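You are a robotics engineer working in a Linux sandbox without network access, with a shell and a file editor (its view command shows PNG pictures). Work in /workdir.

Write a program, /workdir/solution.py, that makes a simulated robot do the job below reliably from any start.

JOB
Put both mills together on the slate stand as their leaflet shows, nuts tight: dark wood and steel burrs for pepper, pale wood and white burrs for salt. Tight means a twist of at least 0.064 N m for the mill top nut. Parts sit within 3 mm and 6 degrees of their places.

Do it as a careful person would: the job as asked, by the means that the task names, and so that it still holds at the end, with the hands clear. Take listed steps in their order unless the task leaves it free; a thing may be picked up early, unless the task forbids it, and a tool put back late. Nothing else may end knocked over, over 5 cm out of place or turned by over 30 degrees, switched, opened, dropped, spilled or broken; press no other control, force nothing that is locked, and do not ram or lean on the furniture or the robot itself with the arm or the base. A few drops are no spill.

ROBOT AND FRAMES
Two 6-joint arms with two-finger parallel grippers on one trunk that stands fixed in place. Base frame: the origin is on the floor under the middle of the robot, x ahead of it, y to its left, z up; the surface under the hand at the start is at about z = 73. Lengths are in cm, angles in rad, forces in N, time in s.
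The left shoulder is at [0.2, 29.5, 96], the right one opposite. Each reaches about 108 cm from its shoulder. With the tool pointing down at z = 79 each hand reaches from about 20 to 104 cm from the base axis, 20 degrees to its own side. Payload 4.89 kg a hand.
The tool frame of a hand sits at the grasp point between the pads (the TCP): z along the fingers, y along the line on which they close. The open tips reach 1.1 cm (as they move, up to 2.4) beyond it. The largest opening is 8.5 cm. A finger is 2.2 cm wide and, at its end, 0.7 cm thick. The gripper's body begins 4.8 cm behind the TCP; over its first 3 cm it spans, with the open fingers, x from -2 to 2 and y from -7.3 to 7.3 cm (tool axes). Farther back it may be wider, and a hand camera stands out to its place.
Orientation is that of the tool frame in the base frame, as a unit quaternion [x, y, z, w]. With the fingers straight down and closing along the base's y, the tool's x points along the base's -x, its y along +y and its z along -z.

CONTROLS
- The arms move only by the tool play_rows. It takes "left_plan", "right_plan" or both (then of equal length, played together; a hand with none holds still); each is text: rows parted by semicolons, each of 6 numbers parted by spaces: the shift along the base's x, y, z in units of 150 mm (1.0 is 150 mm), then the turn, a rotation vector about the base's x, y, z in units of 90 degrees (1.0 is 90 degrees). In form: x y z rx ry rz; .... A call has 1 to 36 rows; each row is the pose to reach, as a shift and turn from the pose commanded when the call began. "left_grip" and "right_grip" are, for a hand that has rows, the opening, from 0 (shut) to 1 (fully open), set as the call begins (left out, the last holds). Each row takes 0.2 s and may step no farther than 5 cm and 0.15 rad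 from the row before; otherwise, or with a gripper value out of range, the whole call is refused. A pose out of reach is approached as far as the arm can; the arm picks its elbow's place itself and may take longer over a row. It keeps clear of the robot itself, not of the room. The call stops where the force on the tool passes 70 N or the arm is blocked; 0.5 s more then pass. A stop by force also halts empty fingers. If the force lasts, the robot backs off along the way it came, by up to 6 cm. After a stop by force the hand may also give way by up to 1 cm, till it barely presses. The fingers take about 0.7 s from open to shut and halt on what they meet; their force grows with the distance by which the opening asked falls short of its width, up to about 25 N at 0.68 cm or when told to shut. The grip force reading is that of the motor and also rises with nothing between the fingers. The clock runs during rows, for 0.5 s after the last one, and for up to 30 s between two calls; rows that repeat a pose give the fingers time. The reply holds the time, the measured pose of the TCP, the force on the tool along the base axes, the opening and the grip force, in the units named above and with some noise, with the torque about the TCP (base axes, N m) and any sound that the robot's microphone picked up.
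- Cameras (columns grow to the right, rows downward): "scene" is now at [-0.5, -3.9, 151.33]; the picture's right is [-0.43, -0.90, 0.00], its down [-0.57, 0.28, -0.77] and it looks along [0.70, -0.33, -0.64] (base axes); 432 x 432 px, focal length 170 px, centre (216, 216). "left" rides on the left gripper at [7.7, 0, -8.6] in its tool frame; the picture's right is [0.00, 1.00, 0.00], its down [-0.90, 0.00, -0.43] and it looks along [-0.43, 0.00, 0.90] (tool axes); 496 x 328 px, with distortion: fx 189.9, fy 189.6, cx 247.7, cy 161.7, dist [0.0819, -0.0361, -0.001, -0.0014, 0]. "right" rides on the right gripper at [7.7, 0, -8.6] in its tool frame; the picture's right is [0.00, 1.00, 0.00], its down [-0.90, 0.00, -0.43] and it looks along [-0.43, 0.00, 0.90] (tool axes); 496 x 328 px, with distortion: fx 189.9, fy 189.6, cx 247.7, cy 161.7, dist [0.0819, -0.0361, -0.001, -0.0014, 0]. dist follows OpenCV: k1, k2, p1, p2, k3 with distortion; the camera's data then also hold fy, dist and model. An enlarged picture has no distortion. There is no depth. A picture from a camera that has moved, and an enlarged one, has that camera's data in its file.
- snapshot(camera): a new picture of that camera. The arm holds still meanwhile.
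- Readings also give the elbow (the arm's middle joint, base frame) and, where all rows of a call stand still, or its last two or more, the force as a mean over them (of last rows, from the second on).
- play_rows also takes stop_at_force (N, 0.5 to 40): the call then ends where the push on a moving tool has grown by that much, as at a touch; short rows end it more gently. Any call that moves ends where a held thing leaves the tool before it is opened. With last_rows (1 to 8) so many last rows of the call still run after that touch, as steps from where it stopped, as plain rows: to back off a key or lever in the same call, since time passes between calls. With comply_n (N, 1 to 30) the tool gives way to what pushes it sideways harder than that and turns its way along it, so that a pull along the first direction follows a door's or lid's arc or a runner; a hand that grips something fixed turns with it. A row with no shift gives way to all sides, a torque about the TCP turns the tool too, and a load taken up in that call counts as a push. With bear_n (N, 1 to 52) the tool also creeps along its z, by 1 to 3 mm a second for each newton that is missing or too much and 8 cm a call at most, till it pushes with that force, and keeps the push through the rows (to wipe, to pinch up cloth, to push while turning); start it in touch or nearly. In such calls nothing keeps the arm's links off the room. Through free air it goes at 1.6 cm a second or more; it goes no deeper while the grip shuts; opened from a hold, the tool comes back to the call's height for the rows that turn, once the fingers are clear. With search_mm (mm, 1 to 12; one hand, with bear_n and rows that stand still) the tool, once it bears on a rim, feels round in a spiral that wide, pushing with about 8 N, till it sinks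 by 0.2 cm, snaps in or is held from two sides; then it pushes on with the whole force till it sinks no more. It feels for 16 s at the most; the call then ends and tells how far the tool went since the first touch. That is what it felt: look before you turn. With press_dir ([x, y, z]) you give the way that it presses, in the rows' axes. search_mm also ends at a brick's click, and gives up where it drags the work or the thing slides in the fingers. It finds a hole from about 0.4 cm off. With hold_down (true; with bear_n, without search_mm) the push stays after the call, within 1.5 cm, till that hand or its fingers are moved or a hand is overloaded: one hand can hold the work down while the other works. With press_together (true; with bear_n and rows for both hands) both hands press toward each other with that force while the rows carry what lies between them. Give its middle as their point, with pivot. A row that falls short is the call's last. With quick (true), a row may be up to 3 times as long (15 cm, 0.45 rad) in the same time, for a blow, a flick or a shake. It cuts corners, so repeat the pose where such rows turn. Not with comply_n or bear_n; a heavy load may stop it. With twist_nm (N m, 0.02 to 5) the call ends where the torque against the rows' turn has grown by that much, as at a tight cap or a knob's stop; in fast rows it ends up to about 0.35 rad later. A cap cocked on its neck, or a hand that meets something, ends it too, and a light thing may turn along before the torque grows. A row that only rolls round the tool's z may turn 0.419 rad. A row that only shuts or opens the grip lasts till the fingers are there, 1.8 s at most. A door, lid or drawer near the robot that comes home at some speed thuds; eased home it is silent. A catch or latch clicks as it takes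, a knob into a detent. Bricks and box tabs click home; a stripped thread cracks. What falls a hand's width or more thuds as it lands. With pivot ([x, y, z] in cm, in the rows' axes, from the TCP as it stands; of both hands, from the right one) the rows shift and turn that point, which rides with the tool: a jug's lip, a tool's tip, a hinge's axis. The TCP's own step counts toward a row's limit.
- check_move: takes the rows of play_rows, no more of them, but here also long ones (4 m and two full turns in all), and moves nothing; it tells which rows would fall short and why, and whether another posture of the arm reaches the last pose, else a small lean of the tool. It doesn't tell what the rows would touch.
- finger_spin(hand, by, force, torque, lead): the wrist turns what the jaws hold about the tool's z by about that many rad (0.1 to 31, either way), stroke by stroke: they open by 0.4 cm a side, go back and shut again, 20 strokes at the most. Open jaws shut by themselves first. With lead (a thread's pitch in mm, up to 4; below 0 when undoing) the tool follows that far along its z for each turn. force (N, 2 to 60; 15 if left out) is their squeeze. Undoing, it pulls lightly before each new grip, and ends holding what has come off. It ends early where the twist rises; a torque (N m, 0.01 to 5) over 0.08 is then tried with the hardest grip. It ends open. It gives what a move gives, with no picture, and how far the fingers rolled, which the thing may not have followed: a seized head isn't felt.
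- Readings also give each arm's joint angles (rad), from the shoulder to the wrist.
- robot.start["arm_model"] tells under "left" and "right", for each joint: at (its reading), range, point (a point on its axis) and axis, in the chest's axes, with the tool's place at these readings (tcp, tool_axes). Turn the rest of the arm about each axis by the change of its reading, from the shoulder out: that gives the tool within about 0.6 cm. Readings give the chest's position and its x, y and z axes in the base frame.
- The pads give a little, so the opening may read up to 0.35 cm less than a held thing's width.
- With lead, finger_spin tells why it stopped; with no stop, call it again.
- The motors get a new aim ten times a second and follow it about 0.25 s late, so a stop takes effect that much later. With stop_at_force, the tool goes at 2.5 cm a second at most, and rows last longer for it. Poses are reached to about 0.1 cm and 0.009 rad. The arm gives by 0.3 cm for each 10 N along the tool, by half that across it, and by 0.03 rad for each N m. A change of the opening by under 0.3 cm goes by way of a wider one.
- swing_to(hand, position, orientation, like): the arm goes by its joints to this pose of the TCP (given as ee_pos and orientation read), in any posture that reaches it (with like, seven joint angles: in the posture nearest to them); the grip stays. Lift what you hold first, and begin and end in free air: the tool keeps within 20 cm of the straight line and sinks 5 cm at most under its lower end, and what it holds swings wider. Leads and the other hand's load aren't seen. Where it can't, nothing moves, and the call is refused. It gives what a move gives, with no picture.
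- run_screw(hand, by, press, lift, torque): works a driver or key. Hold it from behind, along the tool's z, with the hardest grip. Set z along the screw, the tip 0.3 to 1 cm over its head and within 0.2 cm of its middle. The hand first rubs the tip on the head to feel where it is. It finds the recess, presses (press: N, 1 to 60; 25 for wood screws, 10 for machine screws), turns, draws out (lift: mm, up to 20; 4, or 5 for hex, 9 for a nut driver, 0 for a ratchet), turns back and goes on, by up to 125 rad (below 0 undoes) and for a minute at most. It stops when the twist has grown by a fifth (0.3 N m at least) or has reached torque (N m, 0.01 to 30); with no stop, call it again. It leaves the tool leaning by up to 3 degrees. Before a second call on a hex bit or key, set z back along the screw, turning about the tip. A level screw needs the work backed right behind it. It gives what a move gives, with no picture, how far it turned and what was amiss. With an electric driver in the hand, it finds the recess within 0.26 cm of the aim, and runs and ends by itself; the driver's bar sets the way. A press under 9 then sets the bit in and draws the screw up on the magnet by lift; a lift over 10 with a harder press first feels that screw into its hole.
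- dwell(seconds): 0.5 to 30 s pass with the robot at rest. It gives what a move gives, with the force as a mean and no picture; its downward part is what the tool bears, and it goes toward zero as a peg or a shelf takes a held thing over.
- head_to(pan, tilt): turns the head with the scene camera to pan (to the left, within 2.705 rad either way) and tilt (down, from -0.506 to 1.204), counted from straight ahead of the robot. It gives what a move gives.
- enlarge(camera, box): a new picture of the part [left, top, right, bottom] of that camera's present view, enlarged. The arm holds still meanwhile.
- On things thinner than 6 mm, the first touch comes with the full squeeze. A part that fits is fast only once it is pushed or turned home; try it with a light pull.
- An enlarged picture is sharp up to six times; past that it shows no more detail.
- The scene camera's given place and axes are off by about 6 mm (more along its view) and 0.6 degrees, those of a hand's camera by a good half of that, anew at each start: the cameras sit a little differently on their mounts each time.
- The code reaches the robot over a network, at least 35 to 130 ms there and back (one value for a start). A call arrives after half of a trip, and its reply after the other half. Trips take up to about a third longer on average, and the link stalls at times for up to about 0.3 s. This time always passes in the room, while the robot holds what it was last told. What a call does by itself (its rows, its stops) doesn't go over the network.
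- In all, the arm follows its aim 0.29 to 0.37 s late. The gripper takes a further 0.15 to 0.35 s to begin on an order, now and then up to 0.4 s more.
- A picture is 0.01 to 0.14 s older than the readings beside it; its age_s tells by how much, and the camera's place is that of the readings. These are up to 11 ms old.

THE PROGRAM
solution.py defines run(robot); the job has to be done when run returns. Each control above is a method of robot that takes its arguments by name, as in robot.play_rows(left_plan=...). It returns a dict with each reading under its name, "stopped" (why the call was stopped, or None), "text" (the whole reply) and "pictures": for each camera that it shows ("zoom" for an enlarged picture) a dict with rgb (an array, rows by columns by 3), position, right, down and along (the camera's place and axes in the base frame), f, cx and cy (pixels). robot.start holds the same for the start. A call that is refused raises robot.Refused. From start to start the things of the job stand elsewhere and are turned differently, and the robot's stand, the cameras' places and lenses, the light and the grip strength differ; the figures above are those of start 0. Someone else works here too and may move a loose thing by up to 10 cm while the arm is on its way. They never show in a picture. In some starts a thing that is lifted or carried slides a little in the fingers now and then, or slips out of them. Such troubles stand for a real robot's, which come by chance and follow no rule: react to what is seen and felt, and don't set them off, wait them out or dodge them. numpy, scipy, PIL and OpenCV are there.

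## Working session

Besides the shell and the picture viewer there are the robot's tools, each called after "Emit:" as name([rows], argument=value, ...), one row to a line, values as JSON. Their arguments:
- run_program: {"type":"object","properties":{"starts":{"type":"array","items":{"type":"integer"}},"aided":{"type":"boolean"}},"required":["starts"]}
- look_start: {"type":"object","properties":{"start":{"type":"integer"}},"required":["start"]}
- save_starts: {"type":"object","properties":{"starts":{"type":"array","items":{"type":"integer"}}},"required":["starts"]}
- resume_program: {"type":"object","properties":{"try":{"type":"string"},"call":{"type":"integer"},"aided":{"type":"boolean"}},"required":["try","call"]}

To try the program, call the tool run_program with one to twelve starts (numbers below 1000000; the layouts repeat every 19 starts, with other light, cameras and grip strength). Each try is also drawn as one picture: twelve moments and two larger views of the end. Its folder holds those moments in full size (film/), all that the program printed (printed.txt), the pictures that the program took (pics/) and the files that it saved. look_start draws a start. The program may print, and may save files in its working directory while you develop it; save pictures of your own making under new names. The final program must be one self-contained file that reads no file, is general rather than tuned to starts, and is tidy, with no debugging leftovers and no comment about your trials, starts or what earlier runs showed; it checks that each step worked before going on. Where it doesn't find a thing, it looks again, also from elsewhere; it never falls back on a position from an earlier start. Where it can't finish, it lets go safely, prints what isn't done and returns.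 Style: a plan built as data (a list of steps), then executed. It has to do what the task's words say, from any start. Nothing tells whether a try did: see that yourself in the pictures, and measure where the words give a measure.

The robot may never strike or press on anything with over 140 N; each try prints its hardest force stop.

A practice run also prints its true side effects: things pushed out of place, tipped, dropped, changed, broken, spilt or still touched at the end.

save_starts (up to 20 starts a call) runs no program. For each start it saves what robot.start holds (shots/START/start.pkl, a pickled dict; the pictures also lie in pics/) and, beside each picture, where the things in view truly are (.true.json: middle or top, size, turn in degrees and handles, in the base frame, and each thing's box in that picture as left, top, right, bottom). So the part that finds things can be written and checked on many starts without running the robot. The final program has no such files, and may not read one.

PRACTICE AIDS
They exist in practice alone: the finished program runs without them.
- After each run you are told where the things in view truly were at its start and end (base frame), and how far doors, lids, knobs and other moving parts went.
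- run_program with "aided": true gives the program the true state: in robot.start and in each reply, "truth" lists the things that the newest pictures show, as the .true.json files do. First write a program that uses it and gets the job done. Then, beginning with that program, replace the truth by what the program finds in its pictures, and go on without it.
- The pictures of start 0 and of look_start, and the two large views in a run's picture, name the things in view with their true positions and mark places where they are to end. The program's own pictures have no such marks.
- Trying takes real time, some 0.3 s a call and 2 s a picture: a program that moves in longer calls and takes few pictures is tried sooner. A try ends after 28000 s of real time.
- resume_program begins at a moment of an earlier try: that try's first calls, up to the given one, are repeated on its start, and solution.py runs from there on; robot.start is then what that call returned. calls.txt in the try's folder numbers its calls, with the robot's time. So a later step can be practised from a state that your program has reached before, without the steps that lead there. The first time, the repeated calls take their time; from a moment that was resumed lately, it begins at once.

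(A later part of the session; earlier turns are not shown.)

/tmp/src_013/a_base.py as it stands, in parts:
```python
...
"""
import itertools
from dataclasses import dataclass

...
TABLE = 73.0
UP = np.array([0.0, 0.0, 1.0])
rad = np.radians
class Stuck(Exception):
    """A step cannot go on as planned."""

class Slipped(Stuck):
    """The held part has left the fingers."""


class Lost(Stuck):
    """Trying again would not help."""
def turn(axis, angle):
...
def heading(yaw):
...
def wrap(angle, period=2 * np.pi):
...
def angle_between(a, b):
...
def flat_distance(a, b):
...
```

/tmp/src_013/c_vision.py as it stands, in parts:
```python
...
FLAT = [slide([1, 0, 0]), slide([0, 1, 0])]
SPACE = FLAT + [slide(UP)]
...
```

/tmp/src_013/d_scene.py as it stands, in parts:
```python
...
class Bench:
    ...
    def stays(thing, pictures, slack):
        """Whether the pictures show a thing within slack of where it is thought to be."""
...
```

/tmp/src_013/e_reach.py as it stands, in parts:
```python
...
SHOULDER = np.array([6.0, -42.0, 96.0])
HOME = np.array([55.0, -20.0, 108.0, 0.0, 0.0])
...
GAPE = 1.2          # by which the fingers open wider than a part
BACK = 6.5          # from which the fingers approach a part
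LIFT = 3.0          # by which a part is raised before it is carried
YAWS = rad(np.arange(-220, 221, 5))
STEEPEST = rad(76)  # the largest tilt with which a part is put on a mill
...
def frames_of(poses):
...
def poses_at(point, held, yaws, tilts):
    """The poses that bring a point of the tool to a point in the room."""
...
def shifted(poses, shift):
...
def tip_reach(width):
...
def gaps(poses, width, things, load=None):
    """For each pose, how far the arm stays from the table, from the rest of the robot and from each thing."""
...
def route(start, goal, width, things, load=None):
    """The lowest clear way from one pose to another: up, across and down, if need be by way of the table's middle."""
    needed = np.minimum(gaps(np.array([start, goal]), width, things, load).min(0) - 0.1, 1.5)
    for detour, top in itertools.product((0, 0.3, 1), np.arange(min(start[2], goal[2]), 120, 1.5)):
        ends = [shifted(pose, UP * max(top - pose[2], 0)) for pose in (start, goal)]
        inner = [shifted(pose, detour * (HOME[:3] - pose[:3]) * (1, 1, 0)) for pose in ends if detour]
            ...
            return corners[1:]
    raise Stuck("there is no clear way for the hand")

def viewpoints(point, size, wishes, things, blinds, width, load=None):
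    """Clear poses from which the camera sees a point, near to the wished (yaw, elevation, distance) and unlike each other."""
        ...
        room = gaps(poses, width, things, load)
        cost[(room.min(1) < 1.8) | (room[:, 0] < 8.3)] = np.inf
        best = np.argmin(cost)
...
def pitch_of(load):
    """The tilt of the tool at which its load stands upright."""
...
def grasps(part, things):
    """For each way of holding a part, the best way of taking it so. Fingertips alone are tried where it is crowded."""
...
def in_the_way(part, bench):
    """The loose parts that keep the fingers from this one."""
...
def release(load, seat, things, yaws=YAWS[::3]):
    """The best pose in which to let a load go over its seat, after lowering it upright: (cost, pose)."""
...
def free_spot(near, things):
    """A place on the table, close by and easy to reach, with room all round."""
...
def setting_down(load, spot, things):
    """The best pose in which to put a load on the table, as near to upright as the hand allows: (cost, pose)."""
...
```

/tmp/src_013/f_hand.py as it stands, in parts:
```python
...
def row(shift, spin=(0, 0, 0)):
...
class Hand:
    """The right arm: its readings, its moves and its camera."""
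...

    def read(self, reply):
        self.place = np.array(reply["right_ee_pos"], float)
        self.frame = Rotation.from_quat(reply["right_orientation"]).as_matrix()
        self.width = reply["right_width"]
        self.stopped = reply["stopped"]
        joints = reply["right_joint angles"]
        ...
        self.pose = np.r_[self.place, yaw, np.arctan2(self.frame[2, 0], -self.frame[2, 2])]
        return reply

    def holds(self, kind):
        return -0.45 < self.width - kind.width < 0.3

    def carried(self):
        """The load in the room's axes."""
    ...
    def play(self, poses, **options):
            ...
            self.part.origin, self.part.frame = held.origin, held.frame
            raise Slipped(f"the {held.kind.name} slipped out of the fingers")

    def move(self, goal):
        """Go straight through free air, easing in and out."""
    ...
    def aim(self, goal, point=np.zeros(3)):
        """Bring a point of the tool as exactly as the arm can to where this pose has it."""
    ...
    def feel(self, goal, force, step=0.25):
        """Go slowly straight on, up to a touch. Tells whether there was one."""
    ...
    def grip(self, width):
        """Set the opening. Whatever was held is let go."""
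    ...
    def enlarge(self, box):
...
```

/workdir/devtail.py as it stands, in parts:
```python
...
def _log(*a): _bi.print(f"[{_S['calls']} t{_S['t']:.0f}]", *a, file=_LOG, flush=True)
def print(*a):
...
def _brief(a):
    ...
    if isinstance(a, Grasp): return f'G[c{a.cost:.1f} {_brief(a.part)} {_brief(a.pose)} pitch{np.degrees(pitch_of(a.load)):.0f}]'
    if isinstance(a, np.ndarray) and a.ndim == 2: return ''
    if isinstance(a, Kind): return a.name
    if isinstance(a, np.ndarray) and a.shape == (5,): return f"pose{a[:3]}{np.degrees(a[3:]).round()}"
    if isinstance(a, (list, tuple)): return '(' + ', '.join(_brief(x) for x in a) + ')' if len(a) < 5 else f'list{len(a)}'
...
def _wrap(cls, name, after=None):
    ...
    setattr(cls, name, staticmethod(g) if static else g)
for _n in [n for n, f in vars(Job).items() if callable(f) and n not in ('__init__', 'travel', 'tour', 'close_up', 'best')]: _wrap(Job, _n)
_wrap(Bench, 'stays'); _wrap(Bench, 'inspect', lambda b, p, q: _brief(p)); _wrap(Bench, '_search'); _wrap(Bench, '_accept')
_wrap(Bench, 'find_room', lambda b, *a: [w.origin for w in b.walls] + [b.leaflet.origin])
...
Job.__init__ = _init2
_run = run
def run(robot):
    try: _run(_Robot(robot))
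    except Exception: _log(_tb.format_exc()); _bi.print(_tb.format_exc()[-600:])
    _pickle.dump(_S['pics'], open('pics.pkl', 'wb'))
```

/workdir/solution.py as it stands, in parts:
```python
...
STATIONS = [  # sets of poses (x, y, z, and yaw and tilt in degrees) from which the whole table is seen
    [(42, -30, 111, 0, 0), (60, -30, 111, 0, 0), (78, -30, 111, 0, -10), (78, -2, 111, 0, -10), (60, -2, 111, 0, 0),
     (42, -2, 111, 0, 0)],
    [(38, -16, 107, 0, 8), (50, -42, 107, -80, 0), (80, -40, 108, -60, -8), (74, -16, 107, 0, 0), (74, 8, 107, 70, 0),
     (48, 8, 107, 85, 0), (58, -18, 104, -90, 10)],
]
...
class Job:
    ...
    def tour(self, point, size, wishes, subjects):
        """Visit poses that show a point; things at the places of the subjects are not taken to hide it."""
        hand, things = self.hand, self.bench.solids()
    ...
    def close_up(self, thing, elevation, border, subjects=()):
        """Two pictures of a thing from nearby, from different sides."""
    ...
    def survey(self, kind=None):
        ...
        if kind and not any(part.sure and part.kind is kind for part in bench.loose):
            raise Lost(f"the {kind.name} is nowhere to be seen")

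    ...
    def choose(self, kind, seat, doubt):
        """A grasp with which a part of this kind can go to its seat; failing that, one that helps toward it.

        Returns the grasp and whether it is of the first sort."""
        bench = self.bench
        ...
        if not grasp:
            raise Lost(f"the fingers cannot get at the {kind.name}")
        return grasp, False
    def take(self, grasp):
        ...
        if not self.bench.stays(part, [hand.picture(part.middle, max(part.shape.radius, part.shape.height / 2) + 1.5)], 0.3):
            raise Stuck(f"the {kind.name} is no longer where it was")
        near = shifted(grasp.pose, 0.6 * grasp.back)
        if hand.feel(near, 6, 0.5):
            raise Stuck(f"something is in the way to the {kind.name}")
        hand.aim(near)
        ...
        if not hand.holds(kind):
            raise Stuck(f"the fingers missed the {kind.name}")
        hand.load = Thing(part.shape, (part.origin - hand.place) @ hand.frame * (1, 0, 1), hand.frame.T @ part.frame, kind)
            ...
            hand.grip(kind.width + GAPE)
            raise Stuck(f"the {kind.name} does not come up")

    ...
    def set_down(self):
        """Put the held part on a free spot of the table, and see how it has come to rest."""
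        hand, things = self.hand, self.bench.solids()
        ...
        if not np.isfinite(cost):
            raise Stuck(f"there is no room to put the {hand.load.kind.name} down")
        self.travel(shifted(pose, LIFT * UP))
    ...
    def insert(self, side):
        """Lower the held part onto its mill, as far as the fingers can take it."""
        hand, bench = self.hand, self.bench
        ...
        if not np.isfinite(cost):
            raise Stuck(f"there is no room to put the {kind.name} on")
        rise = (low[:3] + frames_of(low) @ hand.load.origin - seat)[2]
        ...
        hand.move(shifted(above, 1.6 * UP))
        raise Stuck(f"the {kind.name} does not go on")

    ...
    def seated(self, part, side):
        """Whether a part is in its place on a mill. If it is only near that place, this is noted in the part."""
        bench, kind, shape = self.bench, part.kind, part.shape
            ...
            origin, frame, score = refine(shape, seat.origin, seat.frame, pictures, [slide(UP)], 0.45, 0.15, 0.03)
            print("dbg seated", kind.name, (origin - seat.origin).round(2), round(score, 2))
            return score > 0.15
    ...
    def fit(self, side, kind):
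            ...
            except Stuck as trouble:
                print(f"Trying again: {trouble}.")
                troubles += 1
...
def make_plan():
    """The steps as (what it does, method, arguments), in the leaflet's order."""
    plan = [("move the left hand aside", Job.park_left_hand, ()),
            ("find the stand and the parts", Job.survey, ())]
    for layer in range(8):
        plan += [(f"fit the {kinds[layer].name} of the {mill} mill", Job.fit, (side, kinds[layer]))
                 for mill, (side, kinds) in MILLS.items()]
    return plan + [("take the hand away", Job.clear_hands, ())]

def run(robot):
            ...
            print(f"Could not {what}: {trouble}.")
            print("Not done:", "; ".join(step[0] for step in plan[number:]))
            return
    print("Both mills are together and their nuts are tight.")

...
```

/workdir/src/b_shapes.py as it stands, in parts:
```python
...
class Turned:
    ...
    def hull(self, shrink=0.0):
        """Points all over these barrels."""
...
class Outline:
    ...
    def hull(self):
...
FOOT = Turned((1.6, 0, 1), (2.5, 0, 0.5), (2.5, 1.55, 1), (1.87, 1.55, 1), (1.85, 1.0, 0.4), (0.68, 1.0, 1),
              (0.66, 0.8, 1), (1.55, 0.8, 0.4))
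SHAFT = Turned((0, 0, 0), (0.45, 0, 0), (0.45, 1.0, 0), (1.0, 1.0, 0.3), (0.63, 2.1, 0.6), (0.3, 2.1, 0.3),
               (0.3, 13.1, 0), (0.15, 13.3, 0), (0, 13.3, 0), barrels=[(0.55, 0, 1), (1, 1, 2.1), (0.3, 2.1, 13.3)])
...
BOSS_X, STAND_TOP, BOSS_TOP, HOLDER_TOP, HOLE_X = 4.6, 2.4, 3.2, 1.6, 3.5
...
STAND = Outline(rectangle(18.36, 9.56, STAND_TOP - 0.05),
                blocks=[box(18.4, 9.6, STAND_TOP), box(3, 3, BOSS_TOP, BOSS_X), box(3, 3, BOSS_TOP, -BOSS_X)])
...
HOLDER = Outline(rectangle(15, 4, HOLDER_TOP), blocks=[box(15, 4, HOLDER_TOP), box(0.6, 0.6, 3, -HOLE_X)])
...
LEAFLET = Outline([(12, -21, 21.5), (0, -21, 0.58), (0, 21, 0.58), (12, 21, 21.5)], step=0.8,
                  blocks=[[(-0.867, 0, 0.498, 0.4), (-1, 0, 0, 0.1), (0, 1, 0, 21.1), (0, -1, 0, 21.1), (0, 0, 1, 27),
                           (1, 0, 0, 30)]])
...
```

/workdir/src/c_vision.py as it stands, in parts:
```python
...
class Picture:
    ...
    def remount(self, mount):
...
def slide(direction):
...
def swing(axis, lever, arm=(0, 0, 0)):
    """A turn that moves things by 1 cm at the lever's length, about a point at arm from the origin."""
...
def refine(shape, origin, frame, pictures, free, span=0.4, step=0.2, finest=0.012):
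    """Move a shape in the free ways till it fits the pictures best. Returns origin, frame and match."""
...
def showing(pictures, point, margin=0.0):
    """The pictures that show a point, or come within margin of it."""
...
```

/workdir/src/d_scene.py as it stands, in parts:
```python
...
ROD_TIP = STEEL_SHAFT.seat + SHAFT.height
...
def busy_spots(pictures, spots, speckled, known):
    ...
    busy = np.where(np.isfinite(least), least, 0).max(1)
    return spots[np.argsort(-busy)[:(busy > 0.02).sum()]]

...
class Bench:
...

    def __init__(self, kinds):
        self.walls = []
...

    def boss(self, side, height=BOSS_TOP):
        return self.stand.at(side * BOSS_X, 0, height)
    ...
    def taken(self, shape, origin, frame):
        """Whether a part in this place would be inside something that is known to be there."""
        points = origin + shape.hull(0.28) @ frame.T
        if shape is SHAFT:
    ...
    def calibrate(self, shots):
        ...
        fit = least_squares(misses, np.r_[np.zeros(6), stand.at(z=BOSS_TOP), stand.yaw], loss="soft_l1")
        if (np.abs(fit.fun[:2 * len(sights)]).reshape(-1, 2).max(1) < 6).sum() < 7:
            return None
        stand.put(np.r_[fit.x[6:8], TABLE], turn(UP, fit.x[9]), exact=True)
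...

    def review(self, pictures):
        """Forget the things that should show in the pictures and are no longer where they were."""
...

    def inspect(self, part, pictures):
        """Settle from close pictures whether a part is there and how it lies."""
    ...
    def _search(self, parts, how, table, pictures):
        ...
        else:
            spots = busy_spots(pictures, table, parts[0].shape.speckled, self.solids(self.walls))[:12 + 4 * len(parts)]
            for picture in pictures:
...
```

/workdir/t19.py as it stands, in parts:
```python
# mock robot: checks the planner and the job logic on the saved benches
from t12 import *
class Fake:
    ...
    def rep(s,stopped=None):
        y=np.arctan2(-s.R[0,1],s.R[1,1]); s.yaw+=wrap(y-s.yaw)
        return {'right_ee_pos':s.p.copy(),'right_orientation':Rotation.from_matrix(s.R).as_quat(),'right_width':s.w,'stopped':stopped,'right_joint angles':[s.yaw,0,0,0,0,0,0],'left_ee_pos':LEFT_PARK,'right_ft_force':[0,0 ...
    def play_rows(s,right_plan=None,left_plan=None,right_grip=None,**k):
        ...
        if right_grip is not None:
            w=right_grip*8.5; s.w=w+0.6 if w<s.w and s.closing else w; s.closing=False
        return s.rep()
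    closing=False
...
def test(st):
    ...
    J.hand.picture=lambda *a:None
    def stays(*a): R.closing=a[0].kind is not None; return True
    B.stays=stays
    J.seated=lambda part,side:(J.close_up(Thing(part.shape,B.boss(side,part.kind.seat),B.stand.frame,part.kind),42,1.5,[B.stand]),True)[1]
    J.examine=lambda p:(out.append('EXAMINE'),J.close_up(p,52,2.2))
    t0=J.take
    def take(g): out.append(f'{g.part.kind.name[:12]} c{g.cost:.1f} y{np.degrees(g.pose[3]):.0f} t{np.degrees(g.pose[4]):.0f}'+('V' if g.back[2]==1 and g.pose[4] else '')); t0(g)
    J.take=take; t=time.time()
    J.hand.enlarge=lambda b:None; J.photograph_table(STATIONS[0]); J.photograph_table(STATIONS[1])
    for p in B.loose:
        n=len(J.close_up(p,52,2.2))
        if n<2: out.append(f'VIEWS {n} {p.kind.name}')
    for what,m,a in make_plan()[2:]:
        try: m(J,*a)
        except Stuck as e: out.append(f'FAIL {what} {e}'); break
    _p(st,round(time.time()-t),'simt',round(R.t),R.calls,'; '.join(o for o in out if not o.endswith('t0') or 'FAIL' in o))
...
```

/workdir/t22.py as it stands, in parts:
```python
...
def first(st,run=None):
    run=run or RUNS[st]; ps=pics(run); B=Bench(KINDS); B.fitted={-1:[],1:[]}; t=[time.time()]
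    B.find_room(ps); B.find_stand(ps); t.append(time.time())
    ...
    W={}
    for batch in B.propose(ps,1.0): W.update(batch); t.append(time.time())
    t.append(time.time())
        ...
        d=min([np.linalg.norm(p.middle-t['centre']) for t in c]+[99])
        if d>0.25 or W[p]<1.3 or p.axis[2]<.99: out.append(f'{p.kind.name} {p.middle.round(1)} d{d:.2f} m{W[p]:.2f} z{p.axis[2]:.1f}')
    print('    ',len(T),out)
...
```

```bash
cd /workdir && python - <<'EOF'
p='src/d_scene.py'; s=open(p).read()
s=s.replace("[:12 + 4 * len(parts)]","[:12 + 7 * len(parts)]").replace("(busy > 0.02).sum()","(busy > 0.03).sum()")
open(p,'w').write(s)
p='src/e_reach.py'; s=open(p).read()
s=s.replace("YAWS = rad(","HEADROOM = 8.3      # above the table, at which the hand passes over every loose part\nYAWS = rad(")
s=s.replace('''    needed = np.minimum(gaps(np.array([start, goal]), width, things, load).min(0) - 0.1, 1.5)
    for detour, top in itertools.product((0, 0.3, 1), np.arange(min(start[2], goal[2]), 120, 1.5)):
''','''    room, heights = gaps(np.array([start, goal]), width, things, load), np.array([start[2], goal[2]])
    needed = np.minimum(room.min(0) - 0.1, 1.5)
    lowest = max(heights[room[:, 0] < HEADROOM] + HEADROOM - room[room[:, 0] < HEADROOM, 0], default=heights.min())
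    for detour, top in itertools.product((0, 0.3, 1), np.arange(lowest, 122, 1.5)):
''')
s=s.replace("(room[:, 0] < 8.3)","(room[:, 0] < HEADROOM)")
open(p,'w').write(s)
p='src/f_hand.py'; s=open(p).read()
s=s.replace('''        self.width = reply["right_width"]
''','''        self.width, self.squeeze = reply["right_width"], reply["right_grip_force"]
        self.time = reply["t"]
''')
s=s.replace("        return -0.45 < self.width - kind.width < 0.3\n","        return -0.45 < self.width - kind.width < 0.3 and self.squeeze > 3\n")
open(p,'w').write(s)
EOF
cat > src/g_job.py <<'EOF'


# ---------------------------------------------------------------- the job

MILLS = {  # the boss of each, and its parts in the leaflet's order
    "pepper": (-1, [FOOT_RING, STEEL_SHAFT, STEEL_RING, BURR_SPRING, DARK_BODY, TOP_BEARING, DARK_HEAD, TOP_NUT]),
    "salt": (1, [FOOT_RING, WHITE_SHAFT, WHITE_RING, BURR_SPRING, PALE_BODY, TOP_BEARING, PALE_HEAD, TOP_NUT]),
}
LEFT_PARK = np.array([40.0, 52.0, 108.0])
TILES = [[u, v, u + 156, v + 103] for v in (0, 85) for u in (22, 170, 318)]
# Two sets of poses (x, y, z, and yaw and tilt in degrees) from which the whole table is seen.
OVERVIEW = [(42, -30, 111, 0, 0), (60, -30, 111, 0, 0), (78, -30, 111, 0, -10), (78, -2, 111, 0, -10),
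            (60, -2, 111, 0, 0), (42, -2, 111, 0, 0)]
CROSS_VIEW = [(38, -16, 107, 0, 8), (50, -42, 107, -80, 0), (80, -40, 108, -60, -8), (74, -16, 107, 0, 0),
              (74, 8, 107, 70, 0), (48, 8, 107, 85, 0)]
ROUNDS = [(OVERVIEW, 0.9), (CROSS_VIEW, 0.8), (OVERVIEW, 0.6)]  # with the least merit that is worth a close look
NUDGES = [(0, 0), (0.18, 0), (-0.18, 0), (0, 0.15), (0, -0.15), (0.36, 0), (-0.36, 0)]  # where a part does not enter
TWIST = 0.1      # N m
ATTEMPTS = 14    # at one step
PATIENCE = 3600  # s for the whole job


class Job:
    def __init__(self, robot):
        self.robot = robot
        self.hand = Hand(robot)
        self.bench = Bench(MILLS.values())
        self.chance = np.random.default_rng(0)
        self.troubles = 0      # in the present step
        self.last_seen = None  # the part that was last looked at from nearby

    # ------------------------------------------------ moving and looking

    def travel(self, goal):
        hand = self.hand
        for corner in route(hand.pose, goal, hand.width, self.bench.solids(), hand.load):
            hand.move(corner)

    def tour(self, point, size, wishes, subjects=()):
        """Visit poses that show a point; things at the places of the subjects are not taken to hide it."""
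        hand, things = self.hand, self.bench.solids()
        bearing = np.arctan2(*(point - SHOULDER)[1::-1]) + min(0.2 * self.troubles, 0.6) * self.chance.uniform(-1, 1)
        wishes = [(bearing + rad(yaw), rad(elevation), distance) for yaw, elevation, distance in wishes]
        blinds = [thing for thing in things if all(flat_distance(thing.origin, s.origin) > 0.5 for s in subjects)]
        poses = sorted(viewpoints(point, size, wishes, things, blinds, hand.width), key=lambda pose: pose[3])
        if poses and hand.pose[3] > (poses[0][3] + poses[-1][3]) / 2:
            poses.reverse()
        for pose in poses:
            self.travel(pose)
            yield

    def close_ups(self, thing, elevation, border, subjects=()):
        """Pictures of a thing from nearby, from one side and then from another."""
        point, size = thing.middle, max(thing.shape.radius, thing.shape.height / 2)
        for _ in self.tour(point, size, [(yaw, elevation, 18 + size) for yaw in (40, -40)], [thing, *subjects]):
            yield self.hand.picture(point, size + border)

    def examine(self, part):
        self.bench.inspect(part, list(self.close_ups(part, 52, 2.2)))
        self.last_seen = part

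    def open_wide(self):
        """Rise above the mills and open the fingers, so that they hide little."""
        hand = self.hand
        hand.move(shifted(hand.pose, UP * max(TABLE + ROD_TIP + 8 - hand.place[2], 0)))
        hand.grip(8.5)

    def photograph_table(self, stations):
        self.open_wide()
        pictures = []
        for x, y, z, yaw, tilt in stations:
            self.travel(np.array([x, y, z, rad(yaw), rad(tilt)]))
            pictures += [self.hand.enlarge(box) for box in TILES]
        return pictures

    def photograph_around(self, point):
        self.open_wide()
        point = np.r_[point[:2], TABLE + 1]
        return [self.hand.picture(point, 13) for _ in self.tour(point, 3, [(-55, 62, 38), (0, 88, 38), (55, 62, 38)])]

    def measure_stand(self):
        """Take the stand's exact place; while it is bare, also the error of the camera's mount."""
        hand, bench, stand = self.hand, self.bench, self.bench.stand
        wishes = [(-75, 60, 30), (-35, 48, 38), (0, 85, 29), (25, 50, 36), (70, 60, 30)]
        views = self.tour(stand.at(z=BOSS_TOP), 5, wishes, [stand])
        if any(bench.fitted.values()):
            pictures = [hand.picture(stand.at(z=STAND_TOP), 10) for _ in views]
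            stand.put(*refine(STAND, stand.origin, stand.frame, pictures, FLAT + [swing(UP, 8)], 0.45, 0.15)[:2], True)
        else:
            hand.mount = bench.calibrate([(hand.picture(bench.boss(side), 3), side) for _ in views for side in bench.fitted])

    def search(self, pictures, least):
        """Bring what is known into line with new pictures, and look closely at what they leave in doubt."""
        bench = self.bench
        if bench.gone(bench.stand, pictures) and bench.find_stand(pictures):
            self.measure_stand()
        for thing in bench.holders + bench.loose:
            if bench.gone(thing, pictures):
                thing.lose()
        bench.find_holders(pictures)
        for batch in bench.propose(pictures, least):
            for part, worth in sorted(batch, key=lambda entry: entry[0].origin[1]):
                if self.troubles or worth < 1.2 or part.axis[2] < 0.99 or part.origin[2] > TABLE + 1:
                    self.examine(part)

    def find(self, kind, side):
        """Look for lost parts of a kind: round their last places, then over the whole table.

        Returns a part that turns out to have fallen into its place."""
        bench = self.bench
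        parts = [part for part in bench.loose if part.kind is kind]
        for part in parts:
            if not part.sure and part.origin is not None:
                place = part.middle
                self.search(self.photograph_around(place), 0.8)
                if not part.sure and flat_distance(place, bench.boss(side)) < 3 and self.seated(part, side):
                    return part
        for number, (stations, least) in enumerate(ROUNDS):
            if (any if number else all)(part.sure for part in parts):
                return None
            self.search(self.photograph_table(stations), least)
        if not any(part.sure for part in parts):
            raise Lost(f"the {kind.name} is nowhere to be seen")

    def seated(self, part, side):
        """Whether a part is in its place on a mill. If it is only near that place, this is noted in the part."""
        bench, kind, shape = self.bench, part.kind, part.shape
        seat, pictures = Thing(shape, bench.boss(side, kind.seat), bench.stand.frame, kind), []
        for picture in self.close_ups(seat, 42, 1.5, [bench.stand]):
            pictures.append(picture)
            ways = [slide(UP)] if shape.speckled else [slide(UP), slide(picture.axes[:, 0])]
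            origin, _, score = refine(shape, seat.origin, seat.frame, pictures, ways, 0.9, 0.15, 0.03)
            print("dbg glance", kind.name, (origin - seat.origin).round(2), round(score, 2))
            if score > 0.18 if shape.speckled else score > 0.36 and np.abs(origin - seat.origin).max() < 0.2:
                return True
        if shape.speckled:
            return False
        origin, frame, _ = refine(shape, seat.origin + 0.3 * UP, seat.frame, pictures, SPACE, (0.4, 0.4, 0.8), 0.2, 0.03)
        origin, frame, score = refine(shape, origin, frame, pictures, all_ways(shape, frame), 0.16, 0.08, 0.015)
        miss = Thing(shape, origin, frame).middle - seat.middle
        print("dbg seated", kind.name, miss.round(2), round(score, 2), round(np.degrees(angle_between(frame[:, 2], UP)), 1))
        if score < 0.26:
            return False
        if np.hypot(*miss[:2]) < 0.35 and abs(miss[2]) < 0.25 and angle_between(frame[:, 2], UP) < rad(7):
            return True
        part.put(origin, frame, exact=True)
        self.last_seen = part
        return False

    # ------------------------------------------------ taking and putting

    def best(self, options, ending):
        """The grasp that costs least together with its ending. After troubles, others get their chance."""
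        least, chosen = np.inf, None
        for grasp in sorted(options, key=lambda grasp: grasp.cost):
            if grasp.cost < least:
                total = grasp.cost + ending(grasp)[0] + self.chance.uniform(0, 0.3 * max(self.troubles - 1, 0))
                least, chosen = (total, grasp) if total < least else (least, chosen)
        return chosen

    def choose(self, kind, seat):
        """A grasp with which a part of this kind can go to its seat; failing that, one that helps toward it.

        Returns the grasp and whether it is of the first sort."""
        bench = self.bench
        parts = [part for part in bench.loose if part.sure and part.kind is kind]
        parts = [part for part in parts if bench.on_mill(part)] or parts
        covers = [other for part in parts for other in bench.standing_on(part)]
        options = [grasp for part in parts if not bench.standing_on(part) for grasp in grasps(part, bench.solids())]
        direct = [grasp for grasp in options if abs(pitch_of(grasp.load)) < (rad(2) if kind is TOP_NUT else STEEPEST)]
        grasp = self.best(direct, lambda grasp: release(grasp.load, seat, bench.solids([grasp.part])))
        if grasp:
            return grasp, True
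        if not options:
            others = covers or [other for part in parts for other in in_the_way(part, bench)]
            options = [grasp for other in others for grasp in grasps(other, bench.solids())]

        def ending(grasp):
            things = bench.solids([grasp.part])
            return setting_down(grasp.load, free_spot(grasp.part.middle, things), things)

        grasp = self.best(options, ending)
        if not grasp:
            for part in parts:
                part.lose()
            raise Stuck(f"the fingers cannot get at the {kind.name}")
        return grasp, False

    def take(self, grasp):
        hand, bench, part, kind = self.hand, self.bench, grasp.part, grasp.part.kind
        self.travel(shifted(grasp.pose, BACK * grasp.back))
        hand.grip(kind.width + GAPE)
        exact, origin = part.exact, part.origin
        part.lose()
        if part is not self.last_seen:
            size = max(part.shape.radius, part.shape.height / 2)
            origin = bench.sighted(part, [hand.picture(part.middle, size + 1.5)], 0.3 if exact else 0.7)
            if origin is None:
                raise Stuck(f"the {kind.name} is no longer where it was")
        if not exact:
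            grasp.pose, part.origin = shifted(grasp.pose, origin - part.origin), origin
        self.last_seen = None
        near = shifted(grasp.pose, 0.6 * grasp.back)
        if hand.feel(near, 6, 0.5):
            raise Stuck(f"something is in the way to the {kind.name}")
        hand.aim(near)
        hand.feel(grasp.pose, 6, 0.2)
        hand.grip(kind.width - (0.4 if kind is BURR_SPRING else 0.7))
        if not hand.holds(kind):
            raise Stuck(f"the fingers missed the {kind.name}")
        hand.load = Thing(part.shape, (part.origin - hand.place) @ hand.frame * (1, 0, 1), hand.frame.T @ part.frame, kind)
        hand.part = part
        self.look_at_load("taken")
        rise = TABLE + ROD_TIP + 1 - part.origin[2] if bench.on_mill(part) else LIFT
        if hand.feel(shifted(grasp.pose, rise * UP), 12, 0.5):
            hand.grip(kind.width + GAPE)
            raise Stuck(f"the {kind.name} does not come up")

    def look_at_load(self, when):
        held = self.hand.carried()
        self.hand.picture(held.middle, max(held.shape.radius, held.shape.height / 2) + 0.8)

    def let_go(self):
        hand = self.hand
        hand.grip(hand.width + GAPE)
        hand.move(shifted(hand.pose, LIFT * UP))

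    def set_down(self):
        """Put the held part on a free spot of the table, and see how it has come to rest."""
        hand, things = self.hand, self.bench.solids()
        near = hand.place + min(4 * self.troubles, 12) * heading(self.chance.uniform(0, 2 * np.pi))
        cost, pose = setting_down(hand.load, free_spot(near, things), things)
        if not np.isfinite(cost):
            raise Stuck(f"there is no room to put the {hand.load.kind.name} down")
        self.travel(shifted(pose, LIFT * UP))
        hand.feel(pose, 4)
        part, held = hand.part, hand.carried()
        self.let_go()
        frame = min(attitudes(part.kind), key=lambda frame: angle_between(frame[:, 2], held.axis))
        part.put(resting(part.shape, frame, np.r_[held.middle[:2], TABLE]), frame)
        self.examine(part)

    def insert(self, side):
        """Lower the held part onto its mill, as far as the fingers can take it."""
        hand, bench = self.hand, self.bench
        kind, seat = hand.load.kind, bench.boss(side, hand.load.kind.seat)
        yaws, twists = YAWS[::3], [0]
        if kind.shape is SHAFT:
            square = np.arctan2(*(frames_of(np.r_[0, 0, 0, 0, pitch_of(hand.load)]) @ hand.load.frame)[1::-1, 0])
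            yaws = wrap(bench.stand.yaw - square, np.pi / 2) + np.pi / 2 * np.arange(-2, 3)
            twists = rad([0, 11, -11, 22, -22, 33, -33, 45])
        cost, low = release(hand.load, seat, bench.solids(), yaws)
        if not np.isfinite(cost):
            raise Stuck(f"there is no room to put the {kind.name} on")
        rise = (low[:3] + frames_of(low) @ hand.load.origin - seat)[2]
        mouth = TABLE + (BOSS_TOP, FOOT_RING.seat + FOOT.height, ROD_TIP)[min(len(bench.fitted[side]), 2)] - seat[2]
        self.travel(shifted(low, UP * (mouth + 2 - rise)))
        self.look_at_load("hover")
        for (along, across), twist in itertools.product(NUDGES[:3 if len(twists) > 1 else None], twists):
            yaw = low[3] + twist
            spot = seat + turn(UP, yaw) @ (along, across, 0)
            above, goal = (poses_at(spot + UP * height, hand.load.origin, yaw, low[4])[0]
                           for height in (mouth + 0.4, rise if rise > 0.1 else -0.2))
            hand.move(above)
            hand.aim(above, hand.load.origin)
            touched = hand.feel(goal, *((3, 0.08) if kind is TOP_NUT else (5, 0.2)))
            left = hand.carried().origin[2] - seat[2]
            print("ins", kind.name, side, "rise", round(rise, 2), "left", round(left, 2), touched, np.degrees(low[3:]).round(), along, across, twist)
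            if not touched or left < max(kind.fall, 0.45):
                return
            hand.feel(shifted(hand.pose, UP * (above[2] - hand.place[2])), 12, 0.5)
        hand.move(shifted(above, 1.6 * UP))
        raise Stuck(f"the {kind.name} does not go on")

    def loosen(self, nut, side):
        """Come down round a nut that is on its rod but not home, and turn it back a little."""
        hand = self.hand
        pose = np.r_[self.bench.boss(side)[:2], nut.origin[2] + TOP_NUT.reach + tip_reach(TOP_NUT.width), 0, 0]
        self.travel(shifted(pose, LIFT * UP))
        hand.grip(TOP_NUT.width + GAPE)
        nut.lose()
        hand.feel(pose, 6)
        hand.read(self.robot.finger_spin(hand="right", by=-5, force=25, lead=-1.0))

    def screw(self, side):
        """Turn down the nut between the fingers, keeping it over its boss. Tells whether it has become tight."""
        hand = self.hand
        hand.load = None
        for _ in range(5):
            hand.read(self.robot.finger_spin(hand="right", by=25, force=25, torque=TWIST, lead=1.0))
            if hand.stopped:
                return "twist" in hand.stopped
            hand.aim(np.r_[self.bench.boss(side)[:2], hand.place[2], hand.pose[3], 0], 1.5 * UP)
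        return False

    # ------------------------------------------------ the steps; each tells whether it is done

    def park_left_hand(self):
        place = np.array(self.hand.reply["left_ee_pos"], float)
        count = int(np.linalg.norm(LEFT_PARK - place) / 3) + 2
        rows = [row((LEFT_PARK - place) * min(k / count, 1)) for k in range(1, count + 3)]
        self.hand.read(self.robot.play_rows(left_plan="; ".join(rows)))
        return np.linalg.norm(self.hand.reply["left_ee_pos"] - LEFT_PARK) < 3

    def survey(self):
        bench = self.bench
        bench.stand.lose()
        pictures = self.photograph_table(OVERVIEW)
        bench.find_room(pictures)
        if not (bench.find_stand(pictures) or bench.find_stand(self.photograph_table(CROSS_VIEW))):
            raise Stuck("the stand is not to be seen")
        self.measure_stand()
        for picture in pictures:
            picture.remount(self.hand.mount)
        bench.find_room(pictures)
        self.search(pictures, 0.9)
        return True

    def fit(self, side, kind):
        bench, hand = self.bench, self.hand
        if hand.load:
            self.set_down()
        part = self.find(kind, side)
        if part:
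            if kind is not TOP_NUT:
                return bench.add(part, side)
            part.put(bench.boss(side, kind.seat), PLAIN)
        started = [part for part in bench.loose if part.sure and part.kind is kind is TOP_NUT and bench.on_mill(part)]
        if started and self.troubles % 3:
            part = started[0]
            self.loosen(part, side)
        else:
            grasp, direct = self.choose(kind, bench.boss(side, kind.seat))
            part = grasp.part
            if grasp.cost > 2.3 and not part.exact:
                self.examine(part)
                return False
            self.take(grasp)
            if not direct:
                return False
            self.insert(side)
        tight = kind is not TOP_NUT or self.screw(side)
        part.origin, part.frame = bench.boss(side, kind.seat), PLAIN
        bench.fitted[side].append(kind)
        try:
            self.let_go()
            seated = self.seated(part, side)
        finally:
            bench.fitted[side].pop()
        if seated and tight:
            return bench.add(part, side)
        raise Stuck(f"the {kind.name} is not {'tight' if seated else 'in its place'}")

    def clear_hands(self):
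        if self.hand.load:
            self.set_down()
        self.travel(HOME)
        return True

    def perform(self, step):
        """Try a step until it is done. After a trouble, an empty hand first opens and backs off."""
        self.troubles, shaken = 0, False
        for _ in range(ATTEMPTS):
            try:
                if shaken and not self.hand.load:
                    self.let_go()
                shaken = False
                if step.action(self, *step.arguments):
                    return
            except (Stuck, self.robot.Refused) as trouble:
                print(f"Trying again: {trouble}.")
                self.troubles, shaken = self.troubles + 1, True
            if self.hand.time > PATIENCE:
                break
        raise Lost("it did not work after many tries")


@dataclass
class Step:
    what: str
    action: object
    arguments: tuple = ()


def make_plan():
    plan = [Step("move the left hand aside", Job.park_left_hand), Step("find the stand and the parts", Job.survey)]
    for layer in range(8):
        plan += [Step(f"fit the {kinds[layer].name} of the {mill} mill", Job.fit, (side, kinds[layer]))
                 for mill, (side, kinds) in MILLS.items()]
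    return plan + [Step("take the hand away", Job.clear_hands)]


def run(robot):
    job, plan = Job(robot), make_plan()
    for number, step in enumerate(plan):
        try:
            job.perform(step)
        except Lost as trouble:
            print(f"Could not {step.what}: {trouble}.")
            print("Not done:", "; ".join(undone.what for undone in plan[number:]))
            with contextlib.suppress(Lost):
                job.perform(plan[-1])
            return
    print("Both mills are together and their nuts are tight.")
EOF
python - <<'EOF'
p='/workdir/src/a_base.py'; s=open(p).read()
s=s.replace("import itertools\n","import contextlib\nimport itertools\n")
s=s.replace('''class Slipped(Stuck):
    """The held part has left the fingers."""


class Lost(Stuck):''','''class Lost(Exception):''')
open(p,'w').write(s)
p='/workdir/src/f_hand.py'; s=open(p).read()
s=s.replace("raise Slipped(","raise Stuck(").replace('''    def read(self, reply):
''','''    def read(self, reply):
        self.reply = reply
''').replace("        return reply\n","")
open(p,'w').write(s)
p='/workdir/src/d_scene.py'; s=open(p).read()
a=s.index("    def __init__(self, kinds):"); b=s.index("    def boss(")
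s=s[:a]+'''    def __init__(self, mills):
        self.walls = []
        self.leaflet, self.stand = Thing(LEAFLET), Thing(STAND)
        self.holders = [Thing(HOLDER) for _ in mills]
        self.loose = [Thing(kind.shape, kind=kind) for _, kinds in mills for kind in kinds]
        self.fitted = {side: [] for side, _ in mills}

    def add(self, part, side):
        self.loose.remove(part)
        self.fitted[side].append(part.kind)
        return True

    def on_mill(self, part):
        return any(flat_distance(part.middle, self.boss(side)) < 1.5 for side in self.fitted)

    def standing_on(self, part):
        return [other for other in self.loose if other.sure and other is not part and part.shape is not SHAFT
                and other.middle[2] > part.middle[2] + 0.6 and flat_distance(other.middle, part.middle) < part.shape.radius]

'''+s[b:]
a=s.index("    def review("); b=s.index("    def inspect(")
s=s[:a]+'''    def gone(self, thing, pictures):
        """Whether a thing should show in the pictures, but is not where it was."""
        return thing.sure and len(showing(pictures, thing.middle, -2)) > 1 and self.sighted(thing, pictures, 0.6) is None

'''+s[b:]
s=s.replace('''.max(1) < 6).sum() < 7:
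            return None''','''.max(1) < 6).sum() < 7:
            raise Stuck("the sockets of the stand are not clearly seen")''')
open(p,'w').write(s)
p='/workdir/devtail.py'; s=open(p).read()
s=s.replace("('__init__', 'travel', 'tour', 'close_up', 'best')","('__init__', 'travel', 'tour', 'close_ups', 'best', 'perform', 'open_wide')")
s=s.replace("_wrap(Bench, 'stays');","_wrap(Bench, 'sighted', lambda *a: '.'); _wrap(Bench, 'find_stand');")
s=s.replace("_run = run\n","_run = run\nPATIENCE = 2500\n")
s=s.replace("    _pickle.dump(","    import resource; _log('END MB', resource.getrusage(0).ru_maxrss // 1024, 'cpu', round(_time.process_time()))\n    _pickle.dump(")
s=s.replace("    if isinstance(a, np.ndarray) and a.ndim == 2: return ''\n","    if isinstance(a, np.ndarray) and a.ndim == 2: return ''\n    if isinstance(a, float): return f'{a:.2f}'\n")
open(p,'w').write(s)
p='/workdir/t22.py'; s=open(p).read()
s=s.replace("Bench(KINDS)","Bench(MILLS.values())").replace("B.propose(ps,1.0)","B.propose(ps,0.9)").replace("d>0.25 or W[p]<1.3","d>0.4 or W[p]<1.2")
open(p,'w').write(s)
EOF
export OMP_NUM_THREADS=1; (python t22.py 13 15 1 3 4 9 2 > /tmp/a.txt 2>&1 &  python t22.py 18 0 11 5 6 7 16 > /tmp/b.txt 2>&1; wait); cat /tmp/a.txt /tmp/b.txt
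```

```text
13 t [12. 10. 27. 13.  9.  0.] MB 213 walls [[48.9, -70.5], [100.2, 19.8]] stand (array([-0.02, -0.08]), np.float64(-0.3)) True hold [91, -90]
     16 ['dark head [ 43.  -40.8  74.7] d0.32 m1.14 z1.0', 'top nut [ 55.1 -63.2  73.8] d58.27 m1.99 z1.0', 'top bearing [ 53.5 -41.2  73.8] d0.35 m1.14 z1.0']
15 t [12.  8. 27.  9.  0.] MB 227 walls [[49.2, -65.7], [99.6, 16.8]] stand (array([-0.01, -0.01]), np.float64(0.3)) True hold [-88, 94]
     16 ['top nut [ 58.5 -16.9  73.8] d26.25 m2.28 z1.0', 'spring [ 60.2 -64.3  73.6] d0.91 m0.97 z0.0']
1 t [12.  8. 26. 10.  0.] MB 227 walls [[49.5, -60.9], [105.3, 17.4]] stand (array([ 0.03, -0.02]), np.float64(-0.0)) True hold [-91, 90]
     16 ['top nut [ 64.8 -36.1  73.8] d34.40 m1.66 z1.0', 'spring [ 73.3 -30.4  74.1] d0.28 m0.99 z1.0']
3 t [11.  9. 25. 11.  0.] MB 227 walls [[70.8, -70.2], [109.8, 14.7]] stand (array([0.06, 0.06]), np.float64(-0.2)) True hold [86, -90]
     17 []
4 t [13. 10. 22. 10.  0.] MB 227 walls [[66.9, -60.6]] stand (array([-0.02,  0.03]), np.float64(0.2)) True hold [92, -90]
     17 []
9 t [ 9.  6. 14.  5.  0.] MB 227 walls [[53.7, -75.3], [105.0, 17.4]] stand (array([-0.02,  0.02]), np.float64(-0.3)) True hold [-88, 91]
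     16 ['top nut [ 60.4 -43.7  73.8] d42.58 m2.32 z1.0']
2 t [ 7.  5. 15.  5.  0.] MB 234 walls [[53.7, -65.7], [109.8, 20.7]] stand (array([-0.03, -0.03]), np.float64(-0.4)) True hold [-90, 90]
     16 ['top nut [ 53.7 -30.5  73.8] d15.33 m2.06 z1.0']
18 t [13.  8. 26. 13.  0.] MB 217 walls [[73.8, -75.3], [99.9, 16.8]] stand (array([0.15, 0.19]), np.float64(0.3)) False hold [90, -90]
     16 ['top nut [ 76.5 -62.6  73.8] d63.03 m2.06 z1.0']
0 t [13.  9. 26. 12.  0.] MB 222 walls [[48.6, -60.9], [104.7, 10.8]] stand (array([-0.09,  0.08]), np.float64(0.5)) True hold [90, -85]
     16 ['top nut [ 68.2 -49.8  73.8] d32.66 m2.25 z1.0', 'spring [55.7 13.3 73.6] d0.12 m1.56 z0.0']
11 t [ 9.  9. 26. 10.  0.] MB 225 walls [[48.0, -65.7], [99.9, 16.8]] stand (array([-0.09, -0.01]), np.float64(-0.3)) True hold [90, -90]
     16 ['top nut [ 65.3 -37.1  73.8] d38.22 m2.04 z1.0']
5 t [14.  9. 27. 10.  0.] MB 226 walls [[49.2, -60.9], [98.1, -27.9]] stand (array([-0.02, -0.05]), np.float64(-0.1)) True hold [92, -82]
     17 []
6 t [13. 10. 26.  8.  0.] MB 232 walls [[48.6, -60.6], [105.6, 11.4]] stand (array([0.01, 0.02]), np.float64(-0.1)) True hold [90, -88]
     16 ['top nut [ 43.1 -27.3  73.8] d9.45 m1.86 z1.0']
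7 t [11.  7. 14.  6.  0.] MB 232 walls [[48.3, -65.7], [99.9, 17.4]] stand (array([-0.02, -0.01]), np.float64(-0.7)) True hold [-94, 90]
     16 ['top nut [ 57.7 -38.9  73.8] d31.47 m2.02 z1.0']
16 t [ 6.  5. 15.  6.  0.] MB 233 walls [[48.0, -70.8], [99.9, 12.3]] stand (array([-0.06,  0.02]), np.float64(-0.2)) True hold [86, -90]
     16 ['top nut [ 52.1 -45.1  73.8] d30.06 m2.12 z1.0']
```

```bash
cd /workdir && python - <<'EOF'
p='src/d_scene.py'; s=open(p).read()
s=s.replace("points = origin + shape.hull(0.28) @ frame.T","points = origin + shape.hull(min(0.28, 0.15 * shape.radius)) @ frame.T")
open(p,'w').write(s)
p='t19.py'; s=open(p).read()
s=s.replace("from t12 import *","from t22 import *")
s=s.replace("'text':''}","'text':'','t':s.t,'right_grip_force':20}")
s=s.replace("    def stays(*a): R.closing=a[0].kind is not None; return True\n    B.stays=stays\n","    B.sighted=lambda p,*a:p.origin\n")
s=s.replace("s.w=w+0.6 if w<s.w and s.closing else w; s.closing=False","s.w=w+0.6 if w<s.w-1 and s.p[2]<86.5 and s.closing else w; s.closing=s.w>1.7 and not s.closing and s.armed; s.armed=False")
s=s.replace("    closing=False\n","    closing=False; armed=False\n")
s=s.replace("J.close_up(Thing(part.shape,B.boss(side,part.kind.seat),B.stand.frame,part.kind),42,1.5,[B.stand]),True","next(J.close_ups(Thing(part.shape,B.boss(side,part.kind.seat),B.stand.frame,part.kind),42,1.5,[B.stand])),True")
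s=s.replace("(out.append('EXAMINE'),J.close_up(p,52,2.2))","(out.append('EXAMINE'),list(J.close_ups(p,52,2.2)),p.put(p.origin,p.frame,True))")
s=s.replace("else '')); t0(g)","else '')); R.armed=True; R.closing=False; t0(g)")
s=s.replace("J.photograph_table(STATIONS[0]); J.photograph_table(STATIONS[1])","J.photograph_table(OVERVIEW); J.photograph_table(CROSS_VIEW)")
s=s.replace('''        n=len(J.close_up(p,52,2.2))
        if n<2: out.append(f'VIEWS {n} {p.kind.name}')
''','''        n=len(list(J.close_ups(p,52,2.2))),len(J.photograph_around(p.middle))
        if n!=(2,3): out.append(f'VIEWS {n} {p.kind.name}')
    R.t=0; R.calls=0; t=time.time()
''')
s=s.replace('''    for what,m,a in make_plan()[2:]:
        try: m(J,*a)
        except Stuck as e: out.append(f'FAIL {what} {e}'); break''','''    for step in make_plan()[2:]:
        try: J.perform(step)
        except Lost as e: out.append(f'FAIL {step.what} {e}'); break''')
open(p,'w').write(s)
EOF
export OMP_NUM_THREADS=1; (python t22.py 15 > /tmp/a.txt 2>&1;python t19.py 15 13 4  >> /tmp/a.txt 2>&1 &  python t19.py 6 16 18 7 > /tmp/b.txt 2>&1; wait); cat /tmp/a.txt /tmp/b.txt | cut -c1-600 | head -40
```

```text
15 t [ 8.  6. 21. 12.  9.  0.] MB 222 walls [[49.2, -65.7], [99.6, 16.8]] stand (array([-0.01, -0.01]), np.float64(0.3)) True hold [-88, 94]
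     16 ['top nut [ 58.5 -16.9  73.8] d26.25 m2.28 z1.0', 'spring [60.8  0.3 75.3] d0.66 m1.11 z0.0']
Traceback (most recent call last):
  File "/workdir/t19.py", line 50, in <module>
    for st in map(int,sys.argv[1:]): test(st)
                                     ~~~~^^^^
  File "/workdir/t19.py", line 38, in test
    n=len(list(J.close_ups(p,52,2.2))),len(J.photograph_around(p.middle))
                                           ~~~~~~~~~~~~~~~~~~~^^^^^^^^^^
  File "/workdir/src/g_job.py", line 79, in photograph_around
    return [self.hand.picture(point, 13) for _ in self.tour(point, 3, [(-55, 62, 38), (0, 88, 38), (55, 62, 38)])]
                                                  ~~~~~~~~~^^^^^^^^^^^^^^^^^^^^^^^^^^^^^^^^^^^^^^^^^^^^^^^^^^^^^^
  File "/workdir/src/g_job.py", line 49, in tour
    self.travel(pose)
    ~~~~~~~~~~~^^^^^^
  File "/workdir/src/g_job.py", line 36, in travel
    for corner in route(hand.pose, goal, hand.width, self.bench.solids(), hand.load):
                  ~~~~~^^^^^^^^^^^^^^^^^^^^^^^^^^^^^^^^^^^^^^^^^^^^^^^^^^^^^^^^^^^^^
  File "/workdir/src/e_reach.py", line 113, in route
    raise Stuck("there is no clear way for the hand")
dev.Stuck: there is no clear way for the hand
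Traceback (most recent call last):
  File "/workdir/t19.py", line 50, in <module>
    for st in map(int,sys.argv[1:]): test(st)
                                     ~~~~^^^^
  File "/workdir/t19.py", line 38, in test
    n=len(list(J.close_ups(p,52,2.2))),len(J.photograph_around(p.middle))
                                           ~~~~~~~~~~~~~~~~~~~^^^^^^^^^^
  File "/workdir/src/g_job.py", line 79, in photograph_around
    return [self.hand.picture(point, 13) for _ in self.tour(point, 3, [(-55, 62, 38), (0, 88, 38), (55, 62, 38)])]
                                                  ~~~~~~~~~^^^^^^^^^^^^^^^^^^^^^^^^^^^^^^^^^^^^^^^^^^^^^^^^^^^^^^
  File "/workdir/src/g_job.py", line 49, in tour
    self.travel(pose)
    ~~~~~~~~~~~^^^^^^
  File "/workdir/src/g_job.py", line 36, in travel
    for corner in route(hand.pose, goal, hand.width, self.bench.solids(), hand.load):
                  ~~~~~^^^^^^^^^^^^^^^^^^^^^^^^^^^^^^^^^^^^^^^^^^^^^^^^^^^^^^^^^^^^^
  File "/workdir/src/e_reach.py", line 113, in route
    raise Stuck("there is no clear way for the hand")
dev.Stuck: there is no clear way for the hand
```

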